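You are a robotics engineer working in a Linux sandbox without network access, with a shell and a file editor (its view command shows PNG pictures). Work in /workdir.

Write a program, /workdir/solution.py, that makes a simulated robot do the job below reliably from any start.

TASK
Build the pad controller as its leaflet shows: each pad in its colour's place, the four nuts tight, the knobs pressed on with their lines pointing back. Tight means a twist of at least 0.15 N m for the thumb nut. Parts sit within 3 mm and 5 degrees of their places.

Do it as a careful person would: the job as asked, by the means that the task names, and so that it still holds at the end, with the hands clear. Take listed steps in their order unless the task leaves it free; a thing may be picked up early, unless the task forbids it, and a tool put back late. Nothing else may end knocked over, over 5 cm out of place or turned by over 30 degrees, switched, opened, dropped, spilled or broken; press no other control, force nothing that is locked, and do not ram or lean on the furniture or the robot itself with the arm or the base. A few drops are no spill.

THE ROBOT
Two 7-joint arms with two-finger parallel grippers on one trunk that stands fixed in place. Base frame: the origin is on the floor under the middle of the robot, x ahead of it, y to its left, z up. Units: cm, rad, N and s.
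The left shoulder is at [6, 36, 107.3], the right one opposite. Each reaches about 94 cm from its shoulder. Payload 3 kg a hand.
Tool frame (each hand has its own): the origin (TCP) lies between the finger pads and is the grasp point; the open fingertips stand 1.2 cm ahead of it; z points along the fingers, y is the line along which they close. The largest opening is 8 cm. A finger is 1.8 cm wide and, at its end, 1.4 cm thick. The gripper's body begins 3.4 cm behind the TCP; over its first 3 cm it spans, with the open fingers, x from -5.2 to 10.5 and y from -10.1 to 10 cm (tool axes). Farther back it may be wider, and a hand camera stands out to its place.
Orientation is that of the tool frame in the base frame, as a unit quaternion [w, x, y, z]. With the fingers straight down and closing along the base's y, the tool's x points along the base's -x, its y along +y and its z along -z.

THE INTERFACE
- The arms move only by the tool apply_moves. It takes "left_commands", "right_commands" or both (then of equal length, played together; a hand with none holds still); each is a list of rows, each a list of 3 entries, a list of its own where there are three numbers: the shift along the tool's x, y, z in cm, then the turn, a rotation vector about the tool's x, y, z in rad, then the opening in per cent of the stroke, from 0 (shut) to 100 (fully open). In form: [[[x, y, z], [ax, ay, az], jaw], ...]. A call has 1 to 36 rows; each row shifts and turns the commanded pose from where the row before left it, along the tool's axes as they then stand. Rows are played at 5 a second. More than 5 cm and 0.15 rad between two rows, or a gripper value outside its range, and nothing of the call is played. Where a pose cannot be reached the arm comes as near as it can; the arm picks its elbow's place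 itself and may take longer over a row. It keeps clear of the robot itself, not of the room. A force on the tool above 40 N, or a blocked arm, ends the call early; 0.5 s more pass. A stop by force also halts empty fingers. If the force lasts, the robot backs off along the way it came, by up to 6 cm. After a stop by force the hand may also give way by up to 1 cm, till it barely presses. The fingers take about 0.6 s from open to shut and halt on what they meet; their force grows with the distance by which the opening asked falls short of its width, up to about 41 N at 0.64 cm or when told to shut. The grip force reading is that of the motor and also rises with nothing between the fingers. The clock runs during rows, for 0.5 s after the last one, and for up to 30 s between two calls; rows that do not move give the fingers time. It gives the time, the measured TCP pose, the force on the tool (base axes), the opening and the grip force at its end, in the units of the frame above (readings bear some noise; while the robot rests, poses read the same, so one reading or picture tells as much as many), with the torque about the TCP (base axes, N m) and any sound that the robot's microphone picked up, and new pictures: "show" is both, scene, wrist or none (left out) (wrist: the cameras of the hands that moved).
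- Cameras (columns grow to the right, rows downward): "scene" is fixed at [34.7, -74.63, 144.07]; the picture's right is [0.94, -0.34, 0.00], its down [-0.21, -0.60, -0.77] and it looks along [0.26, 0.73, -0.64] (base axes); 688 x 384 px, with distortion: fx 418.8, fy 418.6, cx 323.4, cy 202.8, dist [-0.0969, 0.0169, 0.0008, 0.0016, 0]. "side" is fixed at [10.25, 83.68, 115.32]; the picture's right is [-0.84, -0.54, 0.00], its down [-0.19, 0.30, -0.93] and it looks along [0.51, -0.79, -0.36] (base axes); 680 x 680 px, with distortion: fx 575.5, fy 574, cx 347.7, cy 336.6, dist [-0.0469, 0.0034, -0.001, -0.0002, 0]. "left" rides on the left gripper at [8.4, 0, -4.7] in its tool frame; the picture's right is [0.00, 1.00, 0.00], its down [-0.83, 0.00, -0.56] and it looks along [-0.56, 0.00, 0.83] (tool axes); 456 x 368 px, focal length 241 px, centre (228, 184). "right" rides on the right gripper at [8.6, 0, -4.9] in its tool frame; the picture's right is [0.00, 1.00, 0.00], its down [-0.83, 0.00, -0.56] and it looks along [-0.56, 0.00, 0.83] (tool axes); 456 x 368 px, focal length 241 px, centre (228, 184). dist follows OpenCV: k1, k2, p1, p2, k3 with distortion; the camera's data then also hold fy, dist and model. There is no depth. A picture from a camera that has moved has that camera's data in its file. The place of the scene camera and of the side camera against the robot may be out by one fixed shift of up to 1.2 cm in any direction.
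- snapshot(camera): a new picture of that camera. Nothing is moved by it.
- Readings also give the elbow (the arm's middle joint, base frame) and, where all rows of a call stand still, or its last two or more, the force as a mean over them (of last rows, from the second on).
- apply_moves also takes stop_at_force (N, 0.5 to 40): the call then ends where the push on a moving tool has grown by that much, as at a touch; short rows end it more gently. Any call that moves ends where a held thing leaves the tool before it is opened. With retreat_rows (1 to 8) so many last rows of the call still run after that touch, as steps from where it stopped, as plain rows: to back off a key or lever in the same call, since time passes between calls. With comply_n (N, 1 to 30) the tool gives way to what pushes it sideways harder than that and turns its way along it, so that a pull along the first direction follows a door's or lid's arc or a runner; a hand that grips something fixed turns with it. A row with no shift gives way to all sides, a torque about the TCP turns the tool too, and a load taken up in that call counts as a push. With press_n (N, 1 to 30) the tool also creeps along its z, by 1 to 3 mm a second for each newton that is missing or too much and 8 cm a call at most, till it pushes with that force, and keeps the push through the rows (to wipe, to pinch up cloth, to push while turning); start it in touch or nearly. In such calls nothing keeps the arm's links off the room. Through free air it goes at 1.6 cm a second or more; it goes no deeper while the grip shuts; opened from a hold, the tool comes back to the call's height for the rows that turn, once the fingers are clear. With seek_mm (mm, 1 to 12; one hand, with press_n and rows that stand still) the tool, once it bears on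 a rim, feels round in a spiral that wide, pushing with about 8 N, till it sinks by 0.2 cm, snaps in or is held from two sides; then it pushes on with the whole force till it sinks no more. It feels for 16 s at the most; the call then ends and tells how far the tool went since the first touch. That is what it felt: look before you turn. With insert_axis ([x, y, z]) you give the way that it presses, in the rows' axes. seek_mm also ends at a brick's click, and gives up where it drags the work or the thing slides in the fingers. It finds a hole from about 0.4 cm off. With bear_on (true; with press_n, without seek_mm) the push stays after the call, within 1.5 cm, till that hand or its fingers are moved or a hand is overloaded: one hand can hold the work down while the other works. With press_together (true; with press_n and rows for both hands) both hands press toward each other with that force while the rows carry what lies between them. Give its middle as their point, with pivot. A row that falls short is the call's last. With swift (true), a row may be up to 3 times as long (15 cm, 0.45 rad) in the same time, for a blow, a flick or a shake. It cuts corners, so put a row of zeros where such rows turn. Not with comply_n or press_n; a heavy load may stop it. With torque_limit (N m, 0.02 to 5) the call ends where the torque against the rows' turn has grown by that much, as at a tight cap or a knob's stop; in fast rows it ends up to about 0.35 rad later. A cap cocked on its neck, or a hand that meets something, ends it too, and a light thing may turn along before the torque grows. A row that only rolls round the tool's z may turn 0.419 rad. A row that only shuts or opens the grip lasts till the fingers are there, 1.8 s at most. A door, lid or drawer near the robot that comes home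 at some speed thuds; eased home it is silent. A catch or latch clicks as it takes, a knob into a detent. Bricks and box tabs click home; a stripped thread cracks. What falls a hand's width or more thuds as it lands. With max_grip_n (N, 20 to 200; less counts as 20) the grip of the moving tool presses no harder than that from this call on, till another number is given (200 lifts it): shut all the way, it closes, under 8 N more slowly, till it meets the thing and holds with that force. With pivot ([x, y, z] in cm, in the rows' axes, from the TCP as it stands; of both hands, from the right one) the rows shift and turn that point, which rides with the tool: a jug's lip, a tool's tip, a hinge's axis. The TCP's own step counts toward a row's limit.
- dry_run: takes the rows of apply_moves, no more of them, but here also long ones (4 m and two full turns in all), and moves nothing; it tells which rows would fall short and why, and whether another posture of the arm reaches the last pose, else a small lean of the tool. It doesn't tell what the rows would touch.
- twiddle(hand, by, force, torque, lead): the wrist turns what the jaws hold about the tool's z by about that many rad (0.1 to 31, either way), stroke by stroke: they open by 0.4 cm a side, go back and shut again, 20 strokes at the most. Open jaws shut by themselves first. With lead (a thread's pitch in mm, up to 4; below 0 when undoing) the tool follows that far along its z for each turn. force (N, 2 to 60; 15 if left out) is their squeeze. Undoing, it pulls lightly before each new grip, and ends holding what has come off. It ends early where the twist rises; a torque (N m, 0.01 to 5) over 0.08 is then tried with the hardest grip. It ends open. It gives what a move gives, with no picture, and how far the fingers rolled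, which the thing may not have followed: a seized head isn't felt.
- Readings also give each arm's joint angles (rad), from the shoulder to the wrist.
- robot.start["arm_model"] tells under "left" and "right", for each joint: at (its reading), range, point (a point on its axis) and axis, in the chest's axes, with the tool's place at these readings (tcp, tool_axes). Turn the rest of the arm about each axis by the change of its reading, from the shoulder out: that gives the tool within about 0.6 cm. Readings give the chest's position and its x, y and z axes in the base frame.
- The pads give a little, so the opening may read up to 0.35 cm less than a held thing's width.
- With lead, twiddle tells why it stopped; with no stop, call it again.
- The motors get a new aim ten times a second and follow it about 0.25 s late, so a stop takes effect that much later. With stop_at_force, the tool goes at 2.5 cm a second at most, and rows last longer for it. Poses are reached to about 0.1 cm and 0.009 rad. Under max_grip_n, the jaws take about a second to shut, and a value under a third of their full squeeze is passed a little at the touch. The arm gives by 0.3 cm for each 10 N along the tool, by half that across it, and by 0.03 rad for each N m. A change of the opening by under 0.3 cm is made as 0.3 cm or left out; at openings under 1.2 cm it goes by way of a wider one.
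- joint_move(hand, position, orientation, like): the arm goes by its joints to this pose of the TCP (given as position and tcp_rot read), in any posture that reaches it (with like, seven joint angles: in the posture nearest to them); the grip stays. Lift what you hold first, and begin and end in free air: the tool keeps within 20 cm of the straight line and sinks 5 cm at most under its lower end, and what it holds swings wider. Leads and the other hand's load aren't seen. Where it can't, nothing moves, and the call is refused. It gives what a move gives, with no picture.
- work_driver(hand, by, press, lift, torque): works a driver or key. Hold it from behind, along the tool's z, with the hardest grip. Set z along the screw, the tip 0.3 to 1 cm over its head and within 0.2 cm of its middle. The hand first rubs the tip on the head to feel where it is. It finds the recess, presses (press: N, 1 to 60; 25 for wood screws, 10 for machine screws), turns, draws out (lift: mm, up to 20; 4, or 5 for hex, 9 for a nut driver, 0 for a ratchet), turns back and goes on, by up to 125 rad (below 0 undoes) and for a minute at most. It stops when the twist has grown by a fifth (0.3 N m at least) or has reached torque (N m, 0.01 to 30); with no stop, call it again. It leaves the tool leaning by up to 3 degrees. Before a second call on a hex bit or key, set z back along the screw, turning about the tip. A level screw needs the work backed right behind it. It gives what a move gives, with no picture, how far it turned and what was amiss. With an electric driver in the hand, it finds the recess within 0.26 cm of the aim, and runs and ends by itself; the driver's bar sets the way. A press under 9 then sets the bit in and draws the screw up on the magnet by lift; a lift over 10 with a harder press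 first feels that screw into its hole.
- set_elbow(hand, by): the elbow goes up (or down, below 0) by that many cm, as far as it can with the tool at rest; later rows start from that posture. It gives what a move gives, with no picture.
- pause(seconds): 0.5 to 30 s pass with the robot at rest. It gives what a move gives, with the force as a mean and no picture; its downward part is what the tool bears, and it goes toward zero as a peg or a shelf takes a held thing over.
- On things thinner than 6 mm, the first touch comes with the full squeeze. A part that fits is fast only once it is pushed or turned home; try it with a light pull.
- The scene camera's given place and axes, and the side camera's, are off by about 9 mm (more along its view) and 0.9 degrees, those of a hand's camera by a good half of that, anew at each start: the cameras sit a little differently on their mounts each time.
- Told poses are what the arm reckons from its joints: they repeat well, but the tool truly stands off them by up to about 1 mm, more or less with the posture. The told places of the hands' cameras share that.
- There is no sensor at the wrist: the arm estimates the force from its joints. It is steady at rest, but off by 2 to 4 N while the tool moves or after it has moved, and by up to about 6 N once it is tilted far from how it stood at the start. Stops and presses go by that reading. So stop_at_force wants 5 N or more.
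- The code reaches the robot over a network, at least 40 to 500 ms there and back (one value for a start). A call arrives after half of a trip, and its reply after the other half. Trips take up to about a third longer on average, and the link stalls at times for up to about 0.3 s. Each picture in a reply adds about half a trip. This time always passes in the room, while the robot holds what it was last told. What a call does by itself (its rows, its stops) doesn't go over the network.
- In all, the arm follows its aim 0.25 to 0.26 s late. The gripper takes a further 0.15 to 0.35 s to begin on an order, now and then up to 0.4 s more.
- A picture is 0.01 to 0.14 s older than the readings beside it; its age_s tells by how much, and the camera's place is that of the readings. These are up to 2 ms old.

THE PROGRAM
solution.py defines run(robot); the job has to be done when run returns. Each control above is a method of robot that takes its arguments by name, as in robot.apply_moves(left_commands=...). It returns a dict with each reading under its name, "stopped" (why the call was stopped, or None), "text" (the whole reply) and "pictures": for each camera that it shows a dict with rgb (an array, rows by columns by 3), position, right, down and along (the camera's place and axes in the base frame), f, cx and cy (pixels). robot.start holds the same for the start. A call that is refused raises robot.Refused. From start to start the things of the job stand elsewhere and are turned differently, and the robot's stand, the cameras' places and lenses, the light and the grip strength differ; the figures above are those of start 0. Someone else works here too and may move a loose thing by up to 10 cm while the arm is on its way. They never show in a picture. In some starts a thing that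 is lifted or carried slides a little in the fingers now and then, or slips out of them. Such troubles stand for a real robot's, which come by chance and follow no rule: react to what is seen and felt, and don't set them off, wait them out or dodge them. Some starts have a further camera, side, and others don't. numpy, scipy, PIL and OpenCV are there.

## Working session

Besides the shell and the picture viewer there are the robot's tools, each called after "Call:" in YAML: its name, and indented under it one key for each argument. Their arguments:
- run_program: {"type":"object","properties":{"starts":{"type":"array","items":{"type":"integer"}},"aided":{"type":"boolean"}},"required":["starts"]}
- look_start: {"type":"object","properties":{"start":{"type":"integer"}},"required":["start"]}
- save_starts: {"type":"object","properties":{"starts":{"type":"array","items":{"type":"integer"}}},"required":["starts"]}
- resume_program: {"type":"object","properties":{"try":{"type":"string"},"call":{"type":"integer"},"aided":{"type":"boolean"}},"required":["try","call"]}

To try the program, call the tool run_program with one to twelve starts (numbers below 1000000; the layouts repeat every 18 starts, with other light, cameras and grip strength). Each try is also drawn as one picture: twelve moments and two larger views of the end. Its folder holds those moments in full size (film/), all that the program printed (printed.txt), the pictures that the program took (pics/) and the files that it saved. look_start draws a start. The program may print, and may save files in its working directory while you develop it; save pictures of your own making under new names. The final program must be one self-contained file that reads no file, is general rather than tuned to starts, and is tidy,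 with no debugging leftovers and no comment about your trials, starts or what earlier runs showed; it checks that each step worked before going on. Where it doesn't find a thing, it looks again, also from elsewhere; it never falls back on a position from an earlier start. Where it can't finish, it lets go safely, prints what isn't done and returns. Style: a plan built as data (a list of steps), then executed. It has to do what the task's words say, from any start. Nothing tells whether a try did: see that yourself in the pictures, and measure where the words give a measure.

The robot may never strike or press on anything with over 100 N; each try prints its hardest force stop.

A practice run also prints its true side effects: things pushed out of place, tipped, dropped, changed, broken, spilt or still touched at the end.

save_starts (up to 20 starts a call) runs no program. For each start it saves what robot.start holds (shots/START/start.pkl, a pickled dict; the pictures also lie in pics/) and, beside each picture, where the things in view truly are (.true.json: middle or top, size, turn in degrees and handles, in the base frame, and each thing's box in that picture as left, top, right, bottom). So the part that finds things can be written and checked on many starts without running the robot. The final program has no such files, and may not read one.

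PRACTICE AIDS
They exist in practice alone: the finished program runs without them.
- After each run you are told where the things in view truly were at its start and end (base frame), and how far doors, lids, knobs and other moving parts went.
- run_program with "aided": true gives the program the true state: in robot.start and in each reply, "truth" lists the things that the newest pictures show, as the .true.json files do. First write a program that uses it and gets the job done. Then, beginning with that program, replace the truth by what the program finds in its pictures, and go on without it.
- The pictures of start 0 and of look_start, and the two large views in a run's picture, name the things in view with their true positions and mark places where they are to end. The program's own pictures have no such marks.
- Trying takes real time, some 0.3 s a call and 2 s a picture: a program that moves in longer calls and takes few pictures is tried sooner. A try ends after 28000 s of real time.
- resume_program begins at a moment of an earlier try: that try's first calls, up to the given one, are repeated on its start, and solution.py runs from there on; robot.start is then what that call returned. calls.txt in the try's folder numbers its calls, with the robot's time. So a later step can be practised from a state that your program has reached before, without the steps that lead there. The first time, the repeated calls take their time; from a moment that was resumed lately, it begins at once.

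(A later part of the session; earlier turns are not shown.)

Call:
run_program:
  starts: [42,43,45,49,50,52]
  aided: true

```text
start 42: the program ran to its end; ended at 916 s after 481 calls; force stops 0; side effects: none; picture: runs/034_start42/film.png
truly, at the start (base frame, cm): pad circuit board middle [76.1, 26.0, 77.3], turned -2.0 degrees; face plate middle [74.6, -21.0, 76.1], turned -176.0 degrees; yellow drum pad middle [64.2, -3.6, 74.7], turned -86.0 degrees; purple drum pad middle [58.7, 34.9, 74.7], turned -85.0 degrees; purple drum pad middle [62.3, -35.6, 74.7], turned -102.0 degrees; blue drum pad middle [59.0, 8.7, 74.7], turned 0.0 degrees; red drum pad middle [55.5, 22.3, 74.7], turned -180.0 degrees; yellow drum pad middle [53.3, 8.3, 74.7], turned -63.0 degrees; red drum pad middle [54.0, -19.0, 74.7], turned 72.0 degrees; blue drum pad middle [67.0, 6.2, 74.7], turned 10.0 degrees; thumb nut middle [55.9, -0.6, 74.7], turned -3.0 degrees; thumb nut middle [57.0, -12.4, 74.7], turned -78.0 degrees; thumb nut middle [70.6, -34.7, 74.7], turned 46.0 degrees; thumb nut middle [82.7, -34.6, 74.7], turned 71.0 degrees; black knob middle [55.0, 28.0, 74.9], turned 63.0 degrees; black knob middle [64.5, 38.5, 74.9], turned -132.0 degrees
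truly, at the end (base frame, cm): pad circuit board middle [69.6, 3.0, 76.9], turned -90.0 degrees; face plate middle [69.6, 3.0, 76.6], turned -90.0 degrees; yellow drum pad middle [65.2, 5.3, 76.5], turned -90.0 degrees; purple drum pad middle [69.6, 5.2, 76.5], turned -180.0 degrees; purple drum pad middle [62.3, -35.6, 74.7], turned -102.0 degrees; blue drum pad middle [55.5, 14.7, 74.7], turned 0.0 degrees; red drum pad middle [65.2, 9.6, 76.5], turned 90.0 degrees; yellow drum pad middle [69.6, 9.6, 76.5], turned -90.0 degrees; red drum pad middle [65.2, 0.8, 76.5], turned 90.0 degrees; blue drum pad middle [56.2, 4.0, 74.7], turned -44.0 degrees; thumb nut middle [55.9, -0.6, 74.7], turned -3.0 degrees; thumb nut middle [57.0, -12.4, 74.7], turned -78.0 degrees; thumb nut middle [70.6, -34.7, 74.7], turned 46.0 degrees; thumb nut middle [82.7, -34.6, 74.7], turned 71.0 degrees; black knob middle [55.0, 28.0, 74.9], turned 63.0 degrees; black knob middle [64.5, 38.5, 74.9], turned -132.0 degrees
test: test 1
lay the face plate over the pads: the plate doesn't lie flat on the base
The controller is built.
calls 481 pics 98 sim 915.8 real 789 cpu 36

start 43: the program ran to its end; ended at 642 s after 345 calls; force stops 0; side effects: none; picture: runs/034_start43/film.png
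truly, at the start (base frame, cm): pad circuit board middle [74.7, 27.6, 77.3], turned -1.0 degrees; face plate middle [75.9, -23.6, 76.1], turned 178.0 degrees; yellow drum pad middle [53.2, -12.4, 74.7], turned 95.0 degrees; purple drum pad middle [53.7, 21.5, 74.7], turned 86.0 degrees; purple drum pad middle [65.7, -7.8, 74.7], turned -87.0 degrees; blue drum pad middle [66.4, 5.8, 74.7], turned 83.0 degrees; red drum pad middle [58.6, 3.9, 74.7], turned -53.0 degrees; yellow drum pad middle [56.3, 32.8, 74.7], turned 137.0 degrees; red drum pad middle [55.7, 12.7, 74.7], turned 155.0 degrees; blue drum pad middle [62.7, 16.0, 74.7], turned -68.0 degrees; thumb nut middle [57.0, -29.1, 74.7], turned 59.0 degrees; thumb nut middle [57.9, -17.4, 74.7], turned -75.0 degrees; thumb nut middle [77.8, -41.5, 74.7], turned -115.0 degrees; thumb nut middle [68.6, -35.7, 74.7], turned -148.0 degrees; black knob middle [64.8, 39.9, 74.9], turned -33.0 degrees; black knob middle [82.1, 41.2, 74.9], turned -155.0 degrees
truly, at the end (base frame, cm): pad circuit board middle [69.6, 2.9, 76.9], turned -90.0 degrees; face plate middle [69.6, 2.9, 76.6], turned -90.0 degrees; yellow drum pad middle [69.7, 9.5, 76.5], turned 90.0 degrees; purple drum pad middle [53.7, 21.5, 74.7], turned 86.0 degrees; purple drum pad middle [69.6, 5.1, 76.5], turned -90.0 degrees; blue drum pad middle [54.8, 0.0, 74.7], turned 135.0 degrees; red drum pad middle [65.1, 0.7, 76.5], turned -91.0 degrees; yellow drum pad middle [65.2, 5.2, 76.5], turned 90.0 degrees; red drum pad middle [65.3, 9.5, 76.5], turned 89.0 degrees; blue drum pad middle [58.0, 26.5, 74.7], turned -75.0 degrees; thumb nut middle [57.0, -29.1, 74.7], turned 59.0 degrees; thumb nut middle [57.9, -17.4, 74.7], turned -75.0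 degrees; thumb nut middle [77.8, -41.5, 74.7], turned -115.0 degrees; thumb nut middle [68.6, -35.7, 74.7], turned -148.0 degrees; black knob middle [64.8, 39.9, 74.9], turned -33.0 degrees; black knob middle [82.1, 41.2, 74.9], turned -155.0 degrees
test: the yellow isn't as it was seen
The controller is built.
calls 345 pics 77 sim 641.9 real 506 cpu 23

start 45: the program ran to its end; ended at 688 s after 370 calls; force stops 0; side effects: none; picture: runs/034_start45/film.png
truly, at the start (base frame, cm): pad circuit board middle [67.5, 17.8, 77.3], turned 9.0 degrees; face plate middle [66.9, -36.0, 76.1], turned -179.0 degrees; yellow drum pad middle [56.0, -11.7, 74.7], turned -71.0 degrees; purple drum pad middle [59.5, -1.6, 74.7], turned -115.0 degrees; purple drum pad middle [58.2, -18.4, 74.7], turned -131.0 degrees; blue drum pad middle [51.6, -1.3, 74.7], turned -174.0 degrees; red drum pad middle [51.9, -19.5, 74.7], turned 74.0 degrees; yellow drum pad middle [49.1, 9.0, 74.7], turned 95.0 degrees; red drum pad middle [48.8, -12.2, 74.7], turned 149.0 degrees; blue drum pad middle [49.8, 19.4, 74.7], turned 167.0 degrees; thumb nut middle [49.5, -46.0, 74.7], turned -13.0 degrees; thumb nut middle [61.6, -12.2, 74.7], turned 127.0 degrees; thumb nut middle [56.7, -48.8, 74.7], turned 14.0 degrees; thumb nut middle [74.8, -51.4, 74.7], turned -13.0 degrees; black knob middle [57.9, 32.8, 74.9], turned -84.0 degrees; black knob middle [62.2, 33.4, 74.9], turned -148.0 degrees
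truly, at the end (base frame, cm): pad circuit board middle [69.1, -7.0, 76.9], turned -90.0 degrees; face plate middle [69.1, -7.0, 76.6], turned -90.0 degrees; yellow drum pad middle [64.7, -4.8, 76.5], turned -90.0 degrees; purple drum pad middle [69.1, -4.8, 76.5], turned 90.0 degrees; purple drum pad middle [56.0, -24.5, 74.7], turned -135.0 degrees; blue drum pad middle [51.6, -1.3, 74.7], turned -174.0 degrees; red drum pad middle [64.7, -9.2, 76.5], turned 90.0 degrees; yellow drum pad middle [69.0, -0.4, 76.5], turned 90.0 degrees; red drum pad middle [64.7, -0.4, 76.5], turned -180.0 degrees; blue drum pad middle [49.8, 19.4, 74.7], turned 167.0 degrees; thumb nut middle [49.5, -46.0, 74.7], turned -13.0 degrees; thumb nut middle [50.5, -25.7, 74.7], turned 123.0 degrees; thumb nut middle [56.7, -48.8, 74.7], turned 14.0 degrees; thumb nut middle [74.8, -51.4, 74.7], turned -13.0 degrees; black knob middle [57.9, 32.8, 74.9], turned -84.0 degrees; black knob middle [62.2, 33.4, 74.9], turned -148.0 degrees
test: test 1
test: the right hand didn't get where it was sent
test: the yellow has slipped out of the fingers
The controller is built.
calls 370 pics 84 sim 687.8 real 587 cpu 25

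start 49: the program ran to its end; ended at 3562 s after 1883 calls; force stops 0; side effects: none; picture: runs/034_start49/film.png
truly, at the start (base frame, cm): pad circuit board middle [58.1, 22.1, 77.3], turned -3.0 degrees; face plate middle [55.9, -27.9, 76.1], turned -179.0 degrees; yellow drum pad middle [41.4, 4.6, 74.7], turned 59.0 degrees; purple drum pad middle [39.8, 18.6, 74.7], turned 60.0 degrees; purple drum pad middle [38.2, -13.6, 74.7], turned 176.0 degrees; blue drum pad middle [51.1, 4.0, 74.7], turned -106.0 degrees; red drum pad middle [44.4, -10.7, 74.7], turned -112.0 degrees; yellow drum pad middle [51.2, -12.0, 74.7], turned -45.0 degrees; red drum pad middle [38.6, -20.4, 74.7], turned 54.0 degrees; blue drum pad middle [52.2, -3.2, 74.7], turned -69.0 degrees; thumb nut middle [56.1, -42.9, 74.7], turned 24.0 degrees; thumb nut middle [45.6, -49.1, 74.7], turned 104.0 degrees; thumb nut middle [58.2, -50.0, 74.7], turned -99.0 degrees; thumb nut middle [80.9, -19.5, 74.7], turned 167.0 degrees; black knob middle [41.6, 25.1, 74.9], turned 81.0 degrees; black knob middle [52.6, 35.9, 74.9], turned -128.0 degrees
truly, at the end (base frame, cm): pad circuit board middle [59.1, -2.0, 76.9], turned -89.0 degrees; face plate middle [55.9, -27.9, 76.1], turned -179.0 degrees; yellow drum pad middle [54.9, 0.0, 78.2], turned 89.0 degrees; purple drum pad middle [39.8, 18.6, 74.7], turned 60.0 degrees; purple drum pad middle [59.1, 0.2, 76.5], turned 91.0 degrees; blue drum pad middle [38.9, -6.8, 74.7], turned -105.0 degrees; red drum pad middle [54.6, 4.6, 76.5], turned -89.0 degrees; yellow drum pad middle [55.0, 0.1, 76.7], turned -2.0 degrees; red drum pad middle [54.8, -4.3, 76.5], turned 91.0 degrees; blue drum pad middle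 [44.6, 10.8, 74.7], turned -72.0 degrees; thumb nut middle [56.1, -42.9, 74.7], turned 24.0 degrees; thumb nut middle [45.6, -49.1, 74.7], turned 104.0 degrees; thumb nut middle [58.2, -50.0, 74.7], turned -99.0 degrees; thumb nut middle [80.9, -19.5, 74.7], turned 167.0 degrees; black knob middle [41.6, 25.1, 74.9], turned 81.0 degrees; black knob middle [52.6, 35.9, 74.9], turned -128.0 degrees
seat pad 7: the red isn't as it was seen
seat pad 7: the red doesn't go into its place
seat pad 7: the red doesn't go into its place
seat pad 7: the red doesn't go into its place
seat pad 7: the red doesn't go into its place
test: test 1
test: the fingers didn't close on the yellow
hemmed: the left hand didn't get where it was sent
hemmed: no yellow is to be found
hemmed: no yellow is to be found
hemmed: no yellow is to be found
hemmed: no yellow is to be found
hemmed: no yellow is to be found
hemmed: no yellow is to be found
hemmed: no yellow is to be found
Not done: hemmed; lay the face plate over the pads; end
calls 1883 pics 717 sim 3562.1 real 2549 cpu 122

start 50: the program ran to its end; ended at 1150 s after 479 calls; force stops 0; side effects: none; picture: runs/034_start50/film.png
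truly, at the start (base frame, cm): pad circuit board middle [62.5, 23.0, 77.3], turned 0.0 degrees; face plate middle [62.0, -27.0, 76.1], turned 176.0 degrees; yellow drum pad middle [47.0, 7.3, 74.7], turned 8.0 degrees; purple drum pad middle [45.1, 26.2, 74.7], turned -111.0 degrees; purple drum pad middle [51.5, -14.1, 74.7], turned 144.0 degrees; blue drum pad middle [47.3, -0.9, 74.7], turned 68.0 degrees; red drum pad middle [43.4, -12.6, 74.7], turned 140.0 degrees; yellow drum pad middle [56.9, -5.0, 74.7], turned -2.0 degrees; red drum pad middle [50.4, -7.6, 74.7], turned -16.0 degrees; blue drum pad middle [54.3, 6.4, 74.7], turned 48.0 degrees; thumb nut middle [54.4, -44.2, 74.7], turned 120.0 degrees; thumb nut middle [44.6, -29.3, 74.7], turned 168.0 degrees; thumb nut middle [60.7, -39.7, 74.7], turned -177.0 degrees; thumb nut middle [88.3, -21.6, 74.7], turned 134.0 degrees; black knob middle [51.7, 36.5, 74.9], turned 66.0 degrees; black knob middle [61.4, 36.2, 74.9], turned -134.0 degrees
truly, at the end (base frame, cm): pad circuit board middle [65.5, -2.1, 76.9], turned -90.0 degrees; face plate middle [65.5, -2.0, 77.2], turned -90.0 degrees; yellow drum pad middle [60.7, 0.5, 76.8], turned 1.0 degrees; purple drum pad middle [45.1, 26.2, 74.7], turned -111.0 degrees; purple drum pad middle [65.4, 0.1, 76.5], turned 0.0 degrees; blue drum pad middle [47.3, -0.9, 74.7], turned 68.0 degrees; red drum pad middle [61.1, -4.3, 76.5], turned -180.0 degrees; yellow drum pad middle [65.4, 4.6, 76.5], turned 90.0 degrees; red drum pad middle [61.0, 4.5, 76.5], turned -90.0 degrees; blue drum pad middle [45.5, 13.7, 74.7], turned 46.0 degrees; thumb nut middle [54.4, -44.2, 74.7], turned 120.0 degrees; thumb nut middle [44.6, -29.3, 74.7], turned 168.0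 degrees; thumb nut middle [60.7, -39.7, 74.7], turned -177.0 degrees; thumb nut middle [88.3, -21.6, 74.7], turned 134.0 degrees; black knob middle [51.7, 36.5, 74.9], turned 66.0 degrees; black knob middle [61.4, 36.2, 74.9], turned -134.0 degrees
test: test 1
lay the face plate over the pads: the plate doesn't lie flat on the base
lay the face plate over the pads: the plate has slipped out of the fingers
lay the face plate over the pads: the plate has slipped out of the fingers
lay the face plate over the pads: the fingers didn't close on the plate
lay the face plate over the pads: the fingers didn't close on the plate
lay the face plate over the pads: the fingers didn't close on the plate
lay the face plate over the pads: the fingers didn't close on the plate
lay the face plate over the pads: the fingers didn't close on the plate
Not done: lay the face plate over the pads; end
calls 479 pics 111 sim 1149.7 real 904 cpu 61

start 52: the program ran to its end; ended at 757 s after 364 calls; force stops 0; side effects: none; picture: runs/034_start52/film.png
truly, at the start (base frame, cm): pad circuit board middle [63.0, 28.0, 77.3], turned 0.0 degrees; face plate middle [64.9, -24.9, 76.1], turned -178.0 degrees; yellow drum pad middle [53.3, -3.2, 74.7], turned -18.0 degrees; purple drum pad middle [44.9, 13.9, 74.7], turned -133.0 degrees; purple drum pad middle [45.7, -13.5, 74.7], turned 9.0 degrees; blue drum pad middle [55.7, 4.2, 74.7], turned 23.0 degrees; red drum pad middle [44.4, -3.1, 74.7], turned -23.0 degrees; yellow drum pad middle [45.5, 24.5, 74.7], turned -129.0 degrees; red drum pad middle [52.3, -11.9, 74.7], turned 62.0 degrees; blue drum pad middle [55.1, 13.5, 74.7], turned -22.0 degrees; thumb nut middle [45.5, -28.9, 74.7], turned 0.0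 degrees; thumb nut middle [48.8, -20.2, 74.7], turned 23.0 degrees; thumb nut middle [60.7, -38.6, 74.7], turned 16.0 degrees; thumb nut middle [70.9, -42.1, 74.7], turned 141.0 degrees; black knob middle [48.3, 39.4, 74.9], turned 41.0 degrees; black knob middle [60.6, 40.2, 74.9], turned -143.0 degrees
truly, at the end (base frame, cm): pad circuit board middle [65.6, 3.1, 76.9], turned -89.0 degrees; face plate middle [65.6, 3.1, 76.6], turned -89.0 degrees; yellow drum pad middle [61.2, 5.2, 76.5], turned -89.0 degrees; purple drum pad middle [65.6, 5.3, 76.5], turned 91.0 degrees; purple drum pad middle [45.7, -13.5, 74.7], turned 9.0 degrees; blue drum pad middle [49.5, 2.5, 74.7], turned 30.0 degrees; red drum pad middle [61.3, 0.8, 76.5], turned 1.0 degrees; yellow drum pad middle [65.5, 9.7, 76.5], turned -89.0 degrees; red drum pad middle [61.1, 9.6, 76.5], turned 91.0 degrees; blue drum pad middle [50.5, 9.0, 74.7], turned -15.0 degrees; thumb nut middle [45.5, -28.9, 74.7], turned 0.0 degrees; thumb nut middle [48.8, -20.2, 74.7], turned 23.0 degrees; thumb nut middle [60.7, -38.6, 74.7], turned 16.0 degrees; thumb nut middle [70.9, -42.1, 74.7], turned 141.0 degrees; black knob middle [48.3, 39.4, 74.9], turned 41.0 degrees; black knob middle [60.6, 40.2, 74.9], turned -143.0 degrees
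seat pad 5: the red isn't as it was seen
test: test 1
The controller is built.
calls 364 pics 84 sim 757.0 real 619 cpu 24
```

```bash
cd /workdir; for s in 42 43 45 49 50 52; do echo "#### $s"; grep -nE "^ *[0-9.]* *(==|ASKEW|!!|STOP|END)|==|ASKEW|!!" runs/034_start$s/log.txt | cut -c1-170 | head -40; done
```

```text
#### 42
1:   0 == find the parts None
44:  37 == read the leaflet 90.9
45:  37 == bring the base within reach 90.9
149: 122 == lay the board on the base 269.7
203: 165 == seat pad 2 328.4
234: 187 == seat pad 5 363.6
262: 206 == seat pad 7 395.8
293: 228 == test 429.8
323: 250 ASKEW [ 0.  -0.3] [65.017  5.214] ([65.1, 5.2, 76.7], -90.0, 6)
324: 250 !! test 1
325: 250 == recover
344: 264   STOP apply_moves stopped in row 6 (left hand): the force on the tool changed by as much as was asked; the commanded pose now lies on the row's line, as far alo
374: 286 == test 534.0
404: 308 ASKEW [ 0.  -0.3] [64.939  5.264] ([65.0, 5.2, 76.7], -90.0, 6)
405: 308 == hemmed 568.0
439: 333 == lay the face plate over the pads 604.9
485: 368 !! the plate doesn't lie flat on the base
486: 368 == recover
605: 441 == lay the face plate over the pads 843.2
655: 480 END [('pad circ', [69.6, 3.0, 76.9], 0), ('face pla', [69.6, 3.0, 76.6], 0), ('yellow d', [65.2, 5.3, 76.5], 0), ('purple d', [69.6, 5.2, 76.5], 0), ('red drum',
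#### 43
1:   0 == find the parts None
44:  37 == read the leaflet 94.5
45:  37 == bring the base within reach 94.5
169: 137 == lay the board on the base 287.7
224: 180 == seat pad 2 353.5
255: 202 == seat pad 5 387.6
282: 220 == seat pad 7 418.1
313: 242 == test 452.3
322: 246 !! the yellow isn't as it was seen
323: 246 == recover
334: 253 == test 475.9
364: 275 ASKEW [0.3 0. ] [65.144  4.969] ([65.2, 5.0, 76.7], 89.0, 6)
365: 275 == hemmed 510.1
412: 312 == lay the face plate over the pads 576.0
455: 344 END [('pad circ', [69.6, 2.9, 76.9], 0), ('face pla', [69.6, 2.9, 76.6], 0), ('yellow d', [69.7, 9.5, 76.5], 0), ('purple d', [69.6, 5.1, 76.5], 0), ('red drum',
#### 45
1:   0 == find the parts None
44:  37 == read the leaflet 91.5
45:  37 == bring the base within reach 91.5
147: 120 == lay the board on the base 246.1
195: 157 == seat pad 2 307.9
226: 179 == seat pad 5 343.7
262: 204 == seat pad 7 388.0
289: 222 == test 418.1
316: 241 ASKEW [ 0.  -0.3] [64.381 -4.755] ([64.4, -4.7, 76.7], -90.0, 6)
317: 241 !! test 1
318: 241 == recover
338: 256   STOP apply_moves stopped in row 5 (right hand): the force on the tool changed by as much as was asked; the commanded pose now lies on the row's line, as far al
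351: 265   STOP apply_moves stopped in row 8 (right hand): the held thing left the tool; the commanded pose is now the measured one None
353: 265 !! in recover the right hand didn't get where it was sent
354: 265 == recover
356: 266 !! in recover the yellow has slipped out of the fingers
357: 266 == recover
380: 282 == test 551.7
410: 304 ASKEW [ 0.  -0.3] [64.383 -4.74 ] ([64.4, -4.7, 76.7], -90.0, 5)
411: 304 == hemmed 585.0
446: 330 == lay the face plate over the pads 622.9
496: 369 END [('pad circ', [69.1, -7.0, 76.9], 0), ('face pla', [69.1, -7.0, 76.6], 0), ('yellow d', [64.7, -4.8, 76.5], 0), ('purple d', [69.1, -4.8, 76.5], 0), ('red dr
#### 49
1:   0 == find the parts None
44:  37 == read the leaflet 88.7
45:  37 == bring the base within reach 88.7
152: 125 == lay the board on the base 265.2
203: 165 == seat pad 2 319.9
233: 186 == seat pad 5 352.0
264: 208 == seat pad 7 387.0
273: 212 !! the red isn't as it was seen
274: 212 == recover
286: 220 == seat pad 7 418.8
339: 256 !! the red doesn't go into its place
340: 256 == recover
362: 273 == seat pad 7 522.6
406: 301 !! the red doesn't go into its place
407: 301 == recover
428: 317 == seat pad 7 602.0
469: 342 !! the red doesn't go into its place
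470: 342 == recover
491: 358 == seat pad 7 678.1
535: 386 !! the red doesn't go into its place
536: 386 == recover
557: 402 == seat pad 7 756.0
589: 423 == test 793.9
616: 442 ASKEW [0.25 0.25] [54.986 -0.077] ([55.0, 0.0, 76.8], 2.0, 0)
617: 442 !! test 1
618: 442 == recover
637: 456   STOP apply_moves stopped in row 6 (right hand): the force on the tool changed by as much as was asked; the commanded pose now lies on the row's line, as far al
650: 465 !! in recover the fingers didn't close on the yellow
651: 465 == recover
661: 471 == test 889.4
689: 491 ASKEW [0.25 0.25] [54.983 -0.201] ([54.9, 0.0, 78.2], 89.0, 6)
690: 491 == hemmed 918.6
1077: 861 !! the left hand didn't get where it was sent
1078: 861 == recover
1089: 868 == hemmed 1640.8
1702:1460 !! no yellow is to be found
1703:1460 == recover
1713:1466 == hemmed 2793.9
1751:1503 !! no yellow is to be found
1752:1503 == recover
#### 50
1:   0 == find the parts None
44:  37 == read the leaflet 107.5
45:  37 == bring the base within reach 107.5
127: 105 == lay the board on the base 282.9
177: 144 == seat pad 2 355.5
207: 165 == seat pad 5 398.2
235: 184 == seat pad 7 436.7
266: 206 == test 481.3
296: 228 ASKEW [-0.4  -0.25] [60.857  0.572] ([61.0, 0.5, 76.8], 0.0, 8)
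297: 228 !! test 1
298: 228 == recover
340: 260 == test 608.6
370: 282 ASKEW [-0.4  -0.25] [60.863  0.539] ([60.9, 0.6, 76.8], 1.0, 0)
371: 282 == hemmed 649.1
405: 307 == lay the face plate over the pads 697.3
451: 342 !! the plate doesn't lie flat on the base
452: 342 == recover
492: 363   STOP apply_moves stopped in row 3 (right hand): the held thing left the tool; the commanded pose is now the measured one None
494: 363 !! in recover the plate has slipped out of the fingers
495: 363 == recover
532: 381   STOP apply_moves stopped in row 3 (right hand): the held thing left the tool; the commanded pose is now the measured one None
534: 381 !! in recover the plate has slipped out of the fingers
535: 381 == recover
575: 401 !! in recover the fingers didn't close on the plate
576: 401 == recover
615: 420 !! in recover the fingers didn't close on the plate
616: 420 == recover
655: 439 !! in recover the fingers didn't close on the plate
656: 439 == recover
695: 458 !! in recover the fingers didn't close on the plate
696: 458 == recover
732: 475   STOP apply_moves stopped in row 1 (right hand): the held thing left the tool; the commanded pose is now the measured one None
737: 478 !! in recover the fingers didn't close on the plate
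#### 52
1:   0 == find the parts None
44:  37 == read the leaflet 100.4
45:  37 == bring the base within reach 100.4
125: 103 == lay the board on the base 246.0
175: 142 == seat pad 2 311.4
206: 164 == seat pad 5 350.9
215: 168 !! the red isn't as it was seen
216: 168 == recover
227: 175 == seat pad 5 376.6
258: 197 == seat pad 7 415.6
295: 225 == test 475.6
325: 247 ASKEW [-0.3  0. ] [61.159  5.459] ([61.2, 5.5, 76.7], -90.0, 6)
326: 247 !! test 1
327: 247 == recover
346: 261   STOP apply_moves stopped in row 6 (left hand): the force on the tool changed by as much as was asked; the commanded pose now lies on the row's line, as far alo
378: 285 == test 602.5
404: 303 ASKEW [-0.3  0. ] [61.2    5.426] ([61.2, 5.4, 76.7], -89.0, 5)
405: 303 == hemmed 637.2
437: 326 == lay the face plate over the pads 678.0
485: 363 END [('pad circ', [65.6, 3.1, 76.9], 0), ('face pla', [65.6, 3.1, 76.6], 0), ('yellow d', [61.2, 5.2, 76.5], 0), ('purple d', [65.6, 5.3, 76.5], 0), ('red drum',
```

```bash
cd /workdir; cat src/c_hand.py; cat exlib.py
```

```text
# ---------------------------------------------------------------- the hands

class Trouble(Exception):
    """A step has gone wrong."""


class Shortfall(Trouble):
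    """An arm couldn't follow a move."""


Load = namedtuple("Load", "name pose width")  # what a hand holds: its pose in the tool's frame, and the grip's width


class Hand:
    def __init__(self, robot, name):
        self.robot, self.name = robot, name
        self.side = 1 if name == "left" else -1
        self.shoulder = np.array(robot.start["chest position"]) + [6, 36 * self.side, 0]
        self.home = tool_pose([35, 53 * self.side, TABLE + 31])
        self.lens, self.rise, self.load = Lens(np.zeros(6), np.ones(3)), 0.0, None
        self.missed = []  # poses that the arm has failed to reach
        self.read(robot.start)
        self.aim, self.jaw, self.posture = self.pose, 8.0, self.joints

    def read(self, reply):
        axes = Rotation.from_quat(np.roll(reply[f"{self.name}_tcp_rot"], -1)).as_matrix()
        self.pose = pose_of(np.add(reply[f"{self.name}_position"], [0, 0, self.rise]), axes)
        self.width, self.force = reply[f"{self.name}_width"], np.array(reply[f"{self.name}_wrist_force"])
        self.joints, self.reply = list(reply[f"{self.name}_joint angles"]), reply

    def is_wound(self):
        """Whether the arm has drifted into a posture with its shoulder turned over."""
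        return max(abs(self.joints[0]), abs(self.joints[2])) > 2.1

    def has_dropped(self):
        return self.load is not None and self.width < self.load.width - 0.45

    def easy_yaw(self, place):
        """The yaw at which the wrist is in the middle of its range."""
        return np.arctan2(place[1] - self.shoulder[1], place[0] - self.shoulder[0]) - WRIST_OFFSET * self.side

    def split(self, pose):
        """A tool pose as place, tilt and yaw, the yaw counted through the wrist's range."""
        axis = np.cross([0, 0, -1], pose[:3, 2])
        tilt = unit(axis) * np.arctan2(np.linalg.norm(axis), -pose[2, 2])
        easy = self.easy_yaw(pose[:3, 3])
        return np.r_[pose[:3, 3], tilt, easy + wrap(yaw_of(turn(-tilt) @ pose[:3, :3]) - easy)]

    def between(self, start, end, share):
        now = (1 - share) * self.split(start) + share * self.split(end)
        return pose_of(now[:3], turn(now[3:6]) @ tool_pose(now[:3], now[6])[:3, :3])

    def strain(self, pose):
        """By how many cm a pose lies beyond the arm's easy reach."""
        wrist = pose[:3, 3] - 21.5 * pose[:3, 2] - self.shoulder
        stretch = np.linalg.norm(wrist - 8.8 * unit(wrist - (wrist @ pose[:3, 2]) * pose[:3, 2]))
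        twist = abs(self.split(pose)[6] - self.easy_yaw(pose[:3, 3]))
        failures = sum(abs(pose - other)[:3, 3].max() < 4 and abs(pose - other)[:3, :3].max() < 0.3 for other in self.missed)
        return max(0.0, stretch - 68.7, 25 - stretch, 20 * (twist - 2.65), -self.side * wrist[1] - 63) + 0.1 * failures

    def reaches(self, place, spare=0.0):
        """Whether the fingers can take something at this place from straight above."""
        out = np.r_[spare * unit(np.subtract(place[:2], self.shoulder[:2])), 1.7]
        return self.strain(tool_pose(np.add(place, out), self.easy_yaw(place))) == 0

    def way(self, poses, step):
        """The poses of the rows that lead from the aim through the given poses."""
        for start, end in zip([self.aim, *poses], poses):
            span = self.split(end) - self.split(start)
            count = int(max(np.linalg.norm(span[:3]) / step, (np.linalg.norm(span[3:6]) + abs(span[6])) / 0.14)) + 1
            yield from (self.between(start, end, (row + 1) / count) for row in range(count))

    def rows(self, poses, step):
        way = [self.aim, *self.way(poses, step)]
        changes = [inverse(before) @ after for before, after in zip(way, way[1:])]
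        return [[change[:3, 3].tolist(), turn_vector(change[:3, :3]).tolist(), self.jaw / 0.08] for change in changes]

    def play(self, *poses, step=4.5, rest=0, slack=1.4, **options):
        """Moves the aim through the poses in straight lines; False where the move was stopped or fell short."""
        rows = self.rows([*poses] + [poses[-1]] * rest, step)
        for first in range(0, len(rows), 36):
            self.read(self.robot.apply_moves(**{f"{self.name}_commands": rows[first:first + 36]}, **options))
            if self.reply["stopped"]:
                break
        miss = self.miss(poses[-1])
        arrived = not self.reply["stopped"] and np.linalg.norm(miss[:3]) < slack and np.linalg.norm(miss[3:]) < 0.06
        self.aim = poses[-1] if arrived else self.pose
        if self.has_dropped():
            raise Trouble(f"the {self.load.name} has slipped out of the fingers")
        return arrived

    def go(self, *poses, step=4.5, rest=1, **options):
        """A move through free air. What the tool misses at its end is made up for in the next move."""
        if not self.play(*poses, step=step, rest=rest, **options):
            self.missed.append(poses[-1])
            raise (Trouble if self.reply["stopped"] else Shortfall)(f"the {self.name} hand didn't get where it was sent")
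        miss = 0.6 * self.miss(self.aim)
        self.aim = pose_of(self.aim[:3, 3] - miss[:3], turn(-miss[3:]) @ self.aim[:3, :3])

    def miss(self, pose):
        return np.r_[pose[:3, 3] - self.pose[:3, 3], turn_vector(pose[:3, :3] @ self.pose[:3, :3].T)]

    def settle(self, pose, near=0.035, step=1.0):
        """Goes to the pose and makes up for the joints' friction."""
        for _ in range(5):
            miss = self.miss(pose)
            if np.linalg.norm(miss[:2]) < near and abs(miss[2]) < 0.08 and abs(miss[3:]).max() < 0.0035:
                break
            self.go(pose, step=step)

    def lower(self, goal, stride=0.25, lag=0.15):
        """Feels its way straight down to the goal; returns the height over it at which the tool comes to rest."""
        while self.aim[2, 3] > goal[2, 3] + 0.01:
            aside = 0.4 * self.miss(goal)[:2]
            if not self.play(moved(self.aim, [*aside, -min(stride, self.aim[2, 3] - goal[2, 3])]), step=0.3, rest=1):
                break
            if self.pose[2, 3] - self.aim[2, 3] > lag:
                break
        return self.pose[2, 3] - goal[2, 3]

    def wiggle(self, goal, radius, twist):
        """Circles round the goal's place under a light push, so that a hole finds its pin."""
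        middle = moved(goal, [0, 0, self.pose[2, 3] - 0.22 - goal[2, 3]])
        swings = np.sin(np.linspace(0, np.pi, 30)) ** 0.5
        self.play(*(swung(middle, size * np.r_[radius * np.cos(angle), radius * np.sin(angle), 0, 0, 0,
                                               twist * np.sin(1.6 * angle)])
                    for size, angle in zip(swings, 0.7 * np.arange(30))), rest=1)

    def press(self, force):
        """Pushes straight down till something snaps home or the tool bears that force; whether it has snapped."""
        self.ease_off()
        idle = self.force[2]
        for _ in range(13):
            moving = self.play(moved(self.aim, [0, 0, -0.2]), rest=1, slack=3.5)
            snapped = "heard: snap" in self.reply["text"]
            if snapped or not moving or self.force[2] - idle > force:
                break
        self.ease_off()
        return snapped

    def tug(self):
        """Pulls lightly upwards; whether what the fingers hold is fast."""
        start = self.aim
        for _ in range(4):
            self.play(moved(self.aim, [0, 0, 0.15]), rest=1)
            if self.aim[2, 3] - self.pose[2, 3] > 0.17:
                self.play(moved(start, [0, 0, -0.3]), rest=1)
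                return True
        return False

    def unwind(self):
        """Draws the hand up and in, and takes it home, in the arm's first posture if there is a way to that."""
        if not self.play(moved(self.aim, [0, 0, 4]), step=1.5):
            self.centre_wrist(0.4)
            self.play(moved(self.aim, [0, 0, 4]), step=1.5)
        near = self.shoulder[:2] + 42 * unit(self.aim[:2, 3] - self.shoulder[:2])
        for pose in (pose_of([*near, TABLE + 22], self.aim[:3, :3]), self.home):
            self.play(pose, step=2.5)
            if self.pose[2, 3] < TABLE + 12:
                raise Trouble(f"the {self.name} arm is stuck")
            with suppress(self.robot.Refused):
                place = (self.home[:3, 3] - [0, 0, self.rise]).tolist()
                self.read(self.robot.joint_move(hand=self.name, position=place, orientation=[0, 0, 1, 0], like=self.posture))
                self.aim = self.pose
                return

    def ease_off(self, lag=0.0):
        """Takes the push off the tool, but for that of an aim that much lower."""
        self.play(moved(self.aim, [0, 0, self.pose[2, 3] - self.aim[2, 3] - lag]))

    def set_jaw(self, opening, **options):
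        self.jaw = float(np.clip(opening, 0, 8))
        self.play(self.aim, **options)

    def release(self, opening):
        """Opens the fingers and draws them back."""
        self.load = None
        self.set_jaw(opening)
        self.play(nudged(self.aim, [0, 0, -0.8, 0, 0, 0]), step=0.4)
        self.go(nudged(self.aim, [0, 0, -3.2, 0, 0, 0]), step=1.5)

    def roll(self, by):
        """Turns the tool briskly about its own axis, clockwise as seen from the wrist."""
        count = int(abs(by) / 0.4) + 1
        self.read(self.robot.apply_moves(**{f"{self.name}_commands": [[[0, 0, 0], [0, 0, by / count], self.jaw / 0.08]] * count}))
        self.aim = nudged(self.aim, [0, 0, 0, 0, 0, by])
        if self.reply["stopped"] or abs(self.miss(self.aim)[5]) > 0.1:
            self.aim = self.pose
            raise Trouble(f"the {self.name} wrist didn't turn as far as it should")

    def centre_wrist(self, most=np.pi):
        self.roll(np.clip(self.side * (self.joints[6] + WRIST_OFFSET), -most, most))

    def twiddle(self, by, **options):
        """Screws on what stands between the open fingers; whether the torque has been reached."""
        self.centre_wrist()
        self.read(self.robot.twiddle(hand=self.name, by=by, **options))
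        self.aim, self.jaw, tight = self.pose, self.width, "rose to the torque" in self.reply["text"]
        self.centre_wrist()
        return tight

    def picture(self):
        self.play(self.aim, show="wrist")
        return Picture(self.reply["pictures"][self.name], self.lens, self.pose[:3, 3], self.width)


def view_pose(target, distance, yaw, lean):
    """The tool pose at which the camera looks at the target."""
    axes = tool_pose(target, yaw, lean)[:3, :3]
    return pose_of(target - axes @ (distance * LENS_AXES[:, 2] + MOUNT[:3, 3]), axes)


def move_together(hands, shift, step):
    """Shifts both hands alike."""
    rows = {f"{hand.name}_commands": hand.rows([moved(hand.aim, shift)] * 2, step) for hand in hands}
    reply = hands[0].robot.apply_moves(**rows)
    for hand in hands:
        hand.read(reply)
        hand.aim = hand.pose if reply["stopped"] else moved(hand.aim, shift)




# ---- debugging
import pickle,sys,traceback,time
np.set_printoptions(suppress=True,precision=3,linewidth=200)
LOG=open('log.txt','w');CALL=[0];PICS={};STATE={}
def log(*a): print(f'{CALL[0]:4d}',*a,file=LOG,flush=True)
def ps(T): return f'[{T[0,3]:.3f} {T[1,3]:.3f} {T[2,3]:.3f} y{yaw_of(T):.3f} t{T[0,2]:.3f} {T[1,2]:.3f}]'
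class Spy:
    def __init__(s,r): s.r=r;s.start=r.start;s.Refused=r.Refused
    def __getattr__(s,n):
        def f(**k):
            CALL[0]+=1;r=getattr(s.r,n)(**k);STATE['reply']=r
            if r.get('truth'): STATE['truth']=r['truth']
            if r.get('stopped') or r.get('sound'): log('  STOP',n,r.get('stopped'),r.get('sound'))
            for l in r['text'].split('\n'):
                if not any(l.startswith(w) for w in ('time_s','left_','right_','chest','left joints','right joints','truth','stopped','stops so')) and n!='twiddle' and l.strip(): log('  TEXT',l[:220])
            if n=='twiddle': log('  twiddle',r['text'][r['text'].find('fingers rolled'):].replace('\n','; ')[:200],r[k['hand']+'_position'],r[k['hand']+'_joint angles'][6],r[k['hand']+'_torque'])
            return r
        return f
_picture=Hand.picture
def picture(h):
    p=_picture(h);tag=sys._getframe(1).f_code.co_name+'<'+sys._getframe(2).f_code.co_name
    PICS[CALL[0]]=dict(hand=h.name,tool=p.tool,opening=p.opening,error=h.lens.error.copy(),gains=h.lens.gains.copy(),tag=tag,load=h.load and tuple(h.load),truth=h.reply.get('truth'))
    p.call=CALL[0];log('  pic',h.name,tag,ps(p.tool));return p
Hand.picture=picture
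_fit=fit
def fit(shape,pose,pictures,*a,**k):
    f=_fit(shape,pose,pictures,*a,**k);fr=sys._getframe(1)
    while fr.f_code.co_name.startswith('<') or fr.f_code.co_name=='fit_part': fr=fr.f_back
    if fr.f_code.co_name not in('sightings','pick','examine','fit_any_way','check_in_hand'): log('  fit',fr.f_code.co_name,'' if callable(shape) else len(shape),ps(f.pose),'d',(f.pose-pose)[:3,3],f'{wrap(yaw_of(f.pose)-yaw_of(pose)):.3f} share {f.share:.2f} {f.count}')
    return f
_play=Hand.play
def play(h,*a,**k):
    try: return _play(h,*a,**k)
    finally:
        n=sys._getframe(1).f_code.co_name
        if n!='picture':
            if n=='go': n=sys._getframe(2).f_code.co_name
            m=-h.miss(a[-1]);log('    mv',h.name[0],n,h.pose[:3,3].round(2),'e',m[:3].round(2),m[3:].round(3),'F',h.force,'w',h.width,'g',h.reply[h.name+'_gripper_force'],'q',' '.join(f'{q:.1f}' for q in h.joints))
Hand.play=play
def trace(cls,name):
    f=getattr(cls,name)
    def g(self,*a,**k):
        sh=lambda x: x.name if isinstance(x,Hand) else f'{x.name}{ps(x.pose)}?{x.doubts}' if isinstance(x,Part) else ps(x) if getattr(x,'shape',0)==(4,4) else x
        log('>',name,*map(sh,a));return f(self,*a,**k)
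    setattr(cls,name,g)
for n in 'examine pick set_aside measure drag pick_sheet bring_over retrieve locate_sheet put_back fit_on ease_down'.split(): trace(Builder,n)
for n in ('wiggle','unwind','press','tug'): trace(Hand,n)
_fpart=fit_part
def fit_part(part,*a,**k):
    f=_fpart(part,*a,**k);n=sys._getframe(1).f_code.co_name
    if n in('pick','sits','examine'): log('  part',n,part.name,ps(f.pose),'d',(f.pose-part.pose)[:3,3],f'{wrap(yaw_of(f.pose)-yaw_of(part.pose)):.3f} share {f.share:.2f} {f.count}',tr(part.name,f.pose))
    return f
def tr(name,pose):
    T=[t for t in STATE.get('truth',[]) if name in t['name'] and 'centre' in t]
    t=min(T,key=lambda t:apart(t['centre'],pose[:3,3]),default=None)
    return '' if t is None else f"true {np.array(t['centre']).round(2)} {t.get('yaw')} tilt {t.get('tilt')} {t.get('foot_top_z')}"
_faw=fit_any_way
def fit_any_way(part,pictures,*g):
    f=_faw(part,pictures,*g);log('  anyway',part.name,ps(f.pose),f'tilt {tilt_of(f.pose):.2f} share {f.share:.2f} {f.count}',tr(part.name,f.pose));return f
_off=Builder.inspect
def inspect(b,hand,spot):
    r=_off(b,hand,spot);part=b.scene.mounted[spot];log('  inspect',part.name,f'{r:.3f}',ps(part.pose),f"askew {np.degrees(wrap(yaw_of(part.pose)-yaw_of(b.scene.poses['plate']))):.1f}",tr(part.name,part.pose));return r
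Builder.inspect=inspect
_cih=Builder.check_in_hand
def check_in_hand(b,hand,picture):
    o=hand.load;_cih(b,hand,picture);n=hand.load
    log('  inhand',n.name,'unseen' if n is o else '',n.pose[:3,3],'d',(n.pose-o.pose)[:3,3],turn_vector(n.pose[:3,:3]@o.pose[:3,:3].T))
Builder.check_in_hand=check_in_hand
_rec=Builder.recover
def recover(b):
    log('== recover');STATE.setdefault('snap',{})[CALL[0]]=('recover',snapshot(b))
    try: _rec(b)
    except Trouble as t: log('!! in recover',t);raise
class Restored(Trouble): pass
Builder.recover=recover
def step(title,f):
    def g(b,*a):
        if RESTORE: restore(b,RESTORE.pop());raise Restored()
        log('==',title,STATE.get('reply',{}).get('time_s'));STATE.setdefault('snap',{})[CALL[0]]=('',snapshot(b))
        try: return f(b,*a)
        except Trouble as t: log('!!',t);raise
    return g
def snapshot(b):
    s=b.scene;pk=np.packbits;P=lambda p:(p.name,p.pose,p.doubts)
    return dict(poses=dict(s.poses),laid=list(s.laid),mounted={k:P(p) for k,p in s.mounted.items()},loose=[P(p) for p in s.loose],front=s.front,bare=pk(s.bare),low=pk(s.low),safe=None if b.safe is None else pk(b.safe),kept=pk(b.kept_clear),
      order=b.order,done=set(b.done),trestles=dict(b.trestles),fallen=[P(p) for p in b.fallen],stray=set(b.stray),hands=[(h.lens.error,h.lens.gains,h.rise,h.jaw,h.aim,h.load and tuple(h.load)) for h in b.hands])
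def restore(b,d):
    s=b.scene;un=lambda a:np.unpackbits(a)[:s.bare.size].reshape(s.bare.shape)>0
    s.poses,s.laid,s.front=d['poses'],d['laid'],d['front'];s.mounted={k:Part(*v) for k,v in d['mounted'].items()};s.loose=[Part(*v) for v in d['loose']];s.bare=un(d['bare']);s.low=un(d['low']) if 'low' in d else d['ceiling']<=7
    b.safe,b.kept_clear,b.order,b.done,b.trestles,b.stray=un(d['safe']),un(d['kept']),d['order'],d['done'],d['trestles'],d['stray'];b.fallen=[Part(*v) for v in d['fallen']]
    for h,(e,g,rise,jaw,aim,load) in zip(b.hands,d['hands']):
        h.lens.error,h.lens.gains,h.rise,h.jaw,h.aim,h.load=e,g,rise,jaw,aim,load and Load(*load);h.read(h.reply)
RESTORE=[]
PLAN[:]=[Step(t,step(t,f),a) for t,f,a in PLAN]
_run=run
def run(robot):
    t0=time.time()
    try: _run(Spy(robot))
    except SystemExit: pass
    except Exception: log(traceback.format_exc());print(traceback.format_exc()[-600:])
    finally:
        print('calls',CALL[0],'pics',len(PICS),'sim',STATE['reply']['time_s'],'real',round(time.time()-t0),'cpu',round(time.process_time()))
        pickle.dump(dict(pics=PICS,snap=STATE.get('snap')),open('debug.pk','wb'))
```

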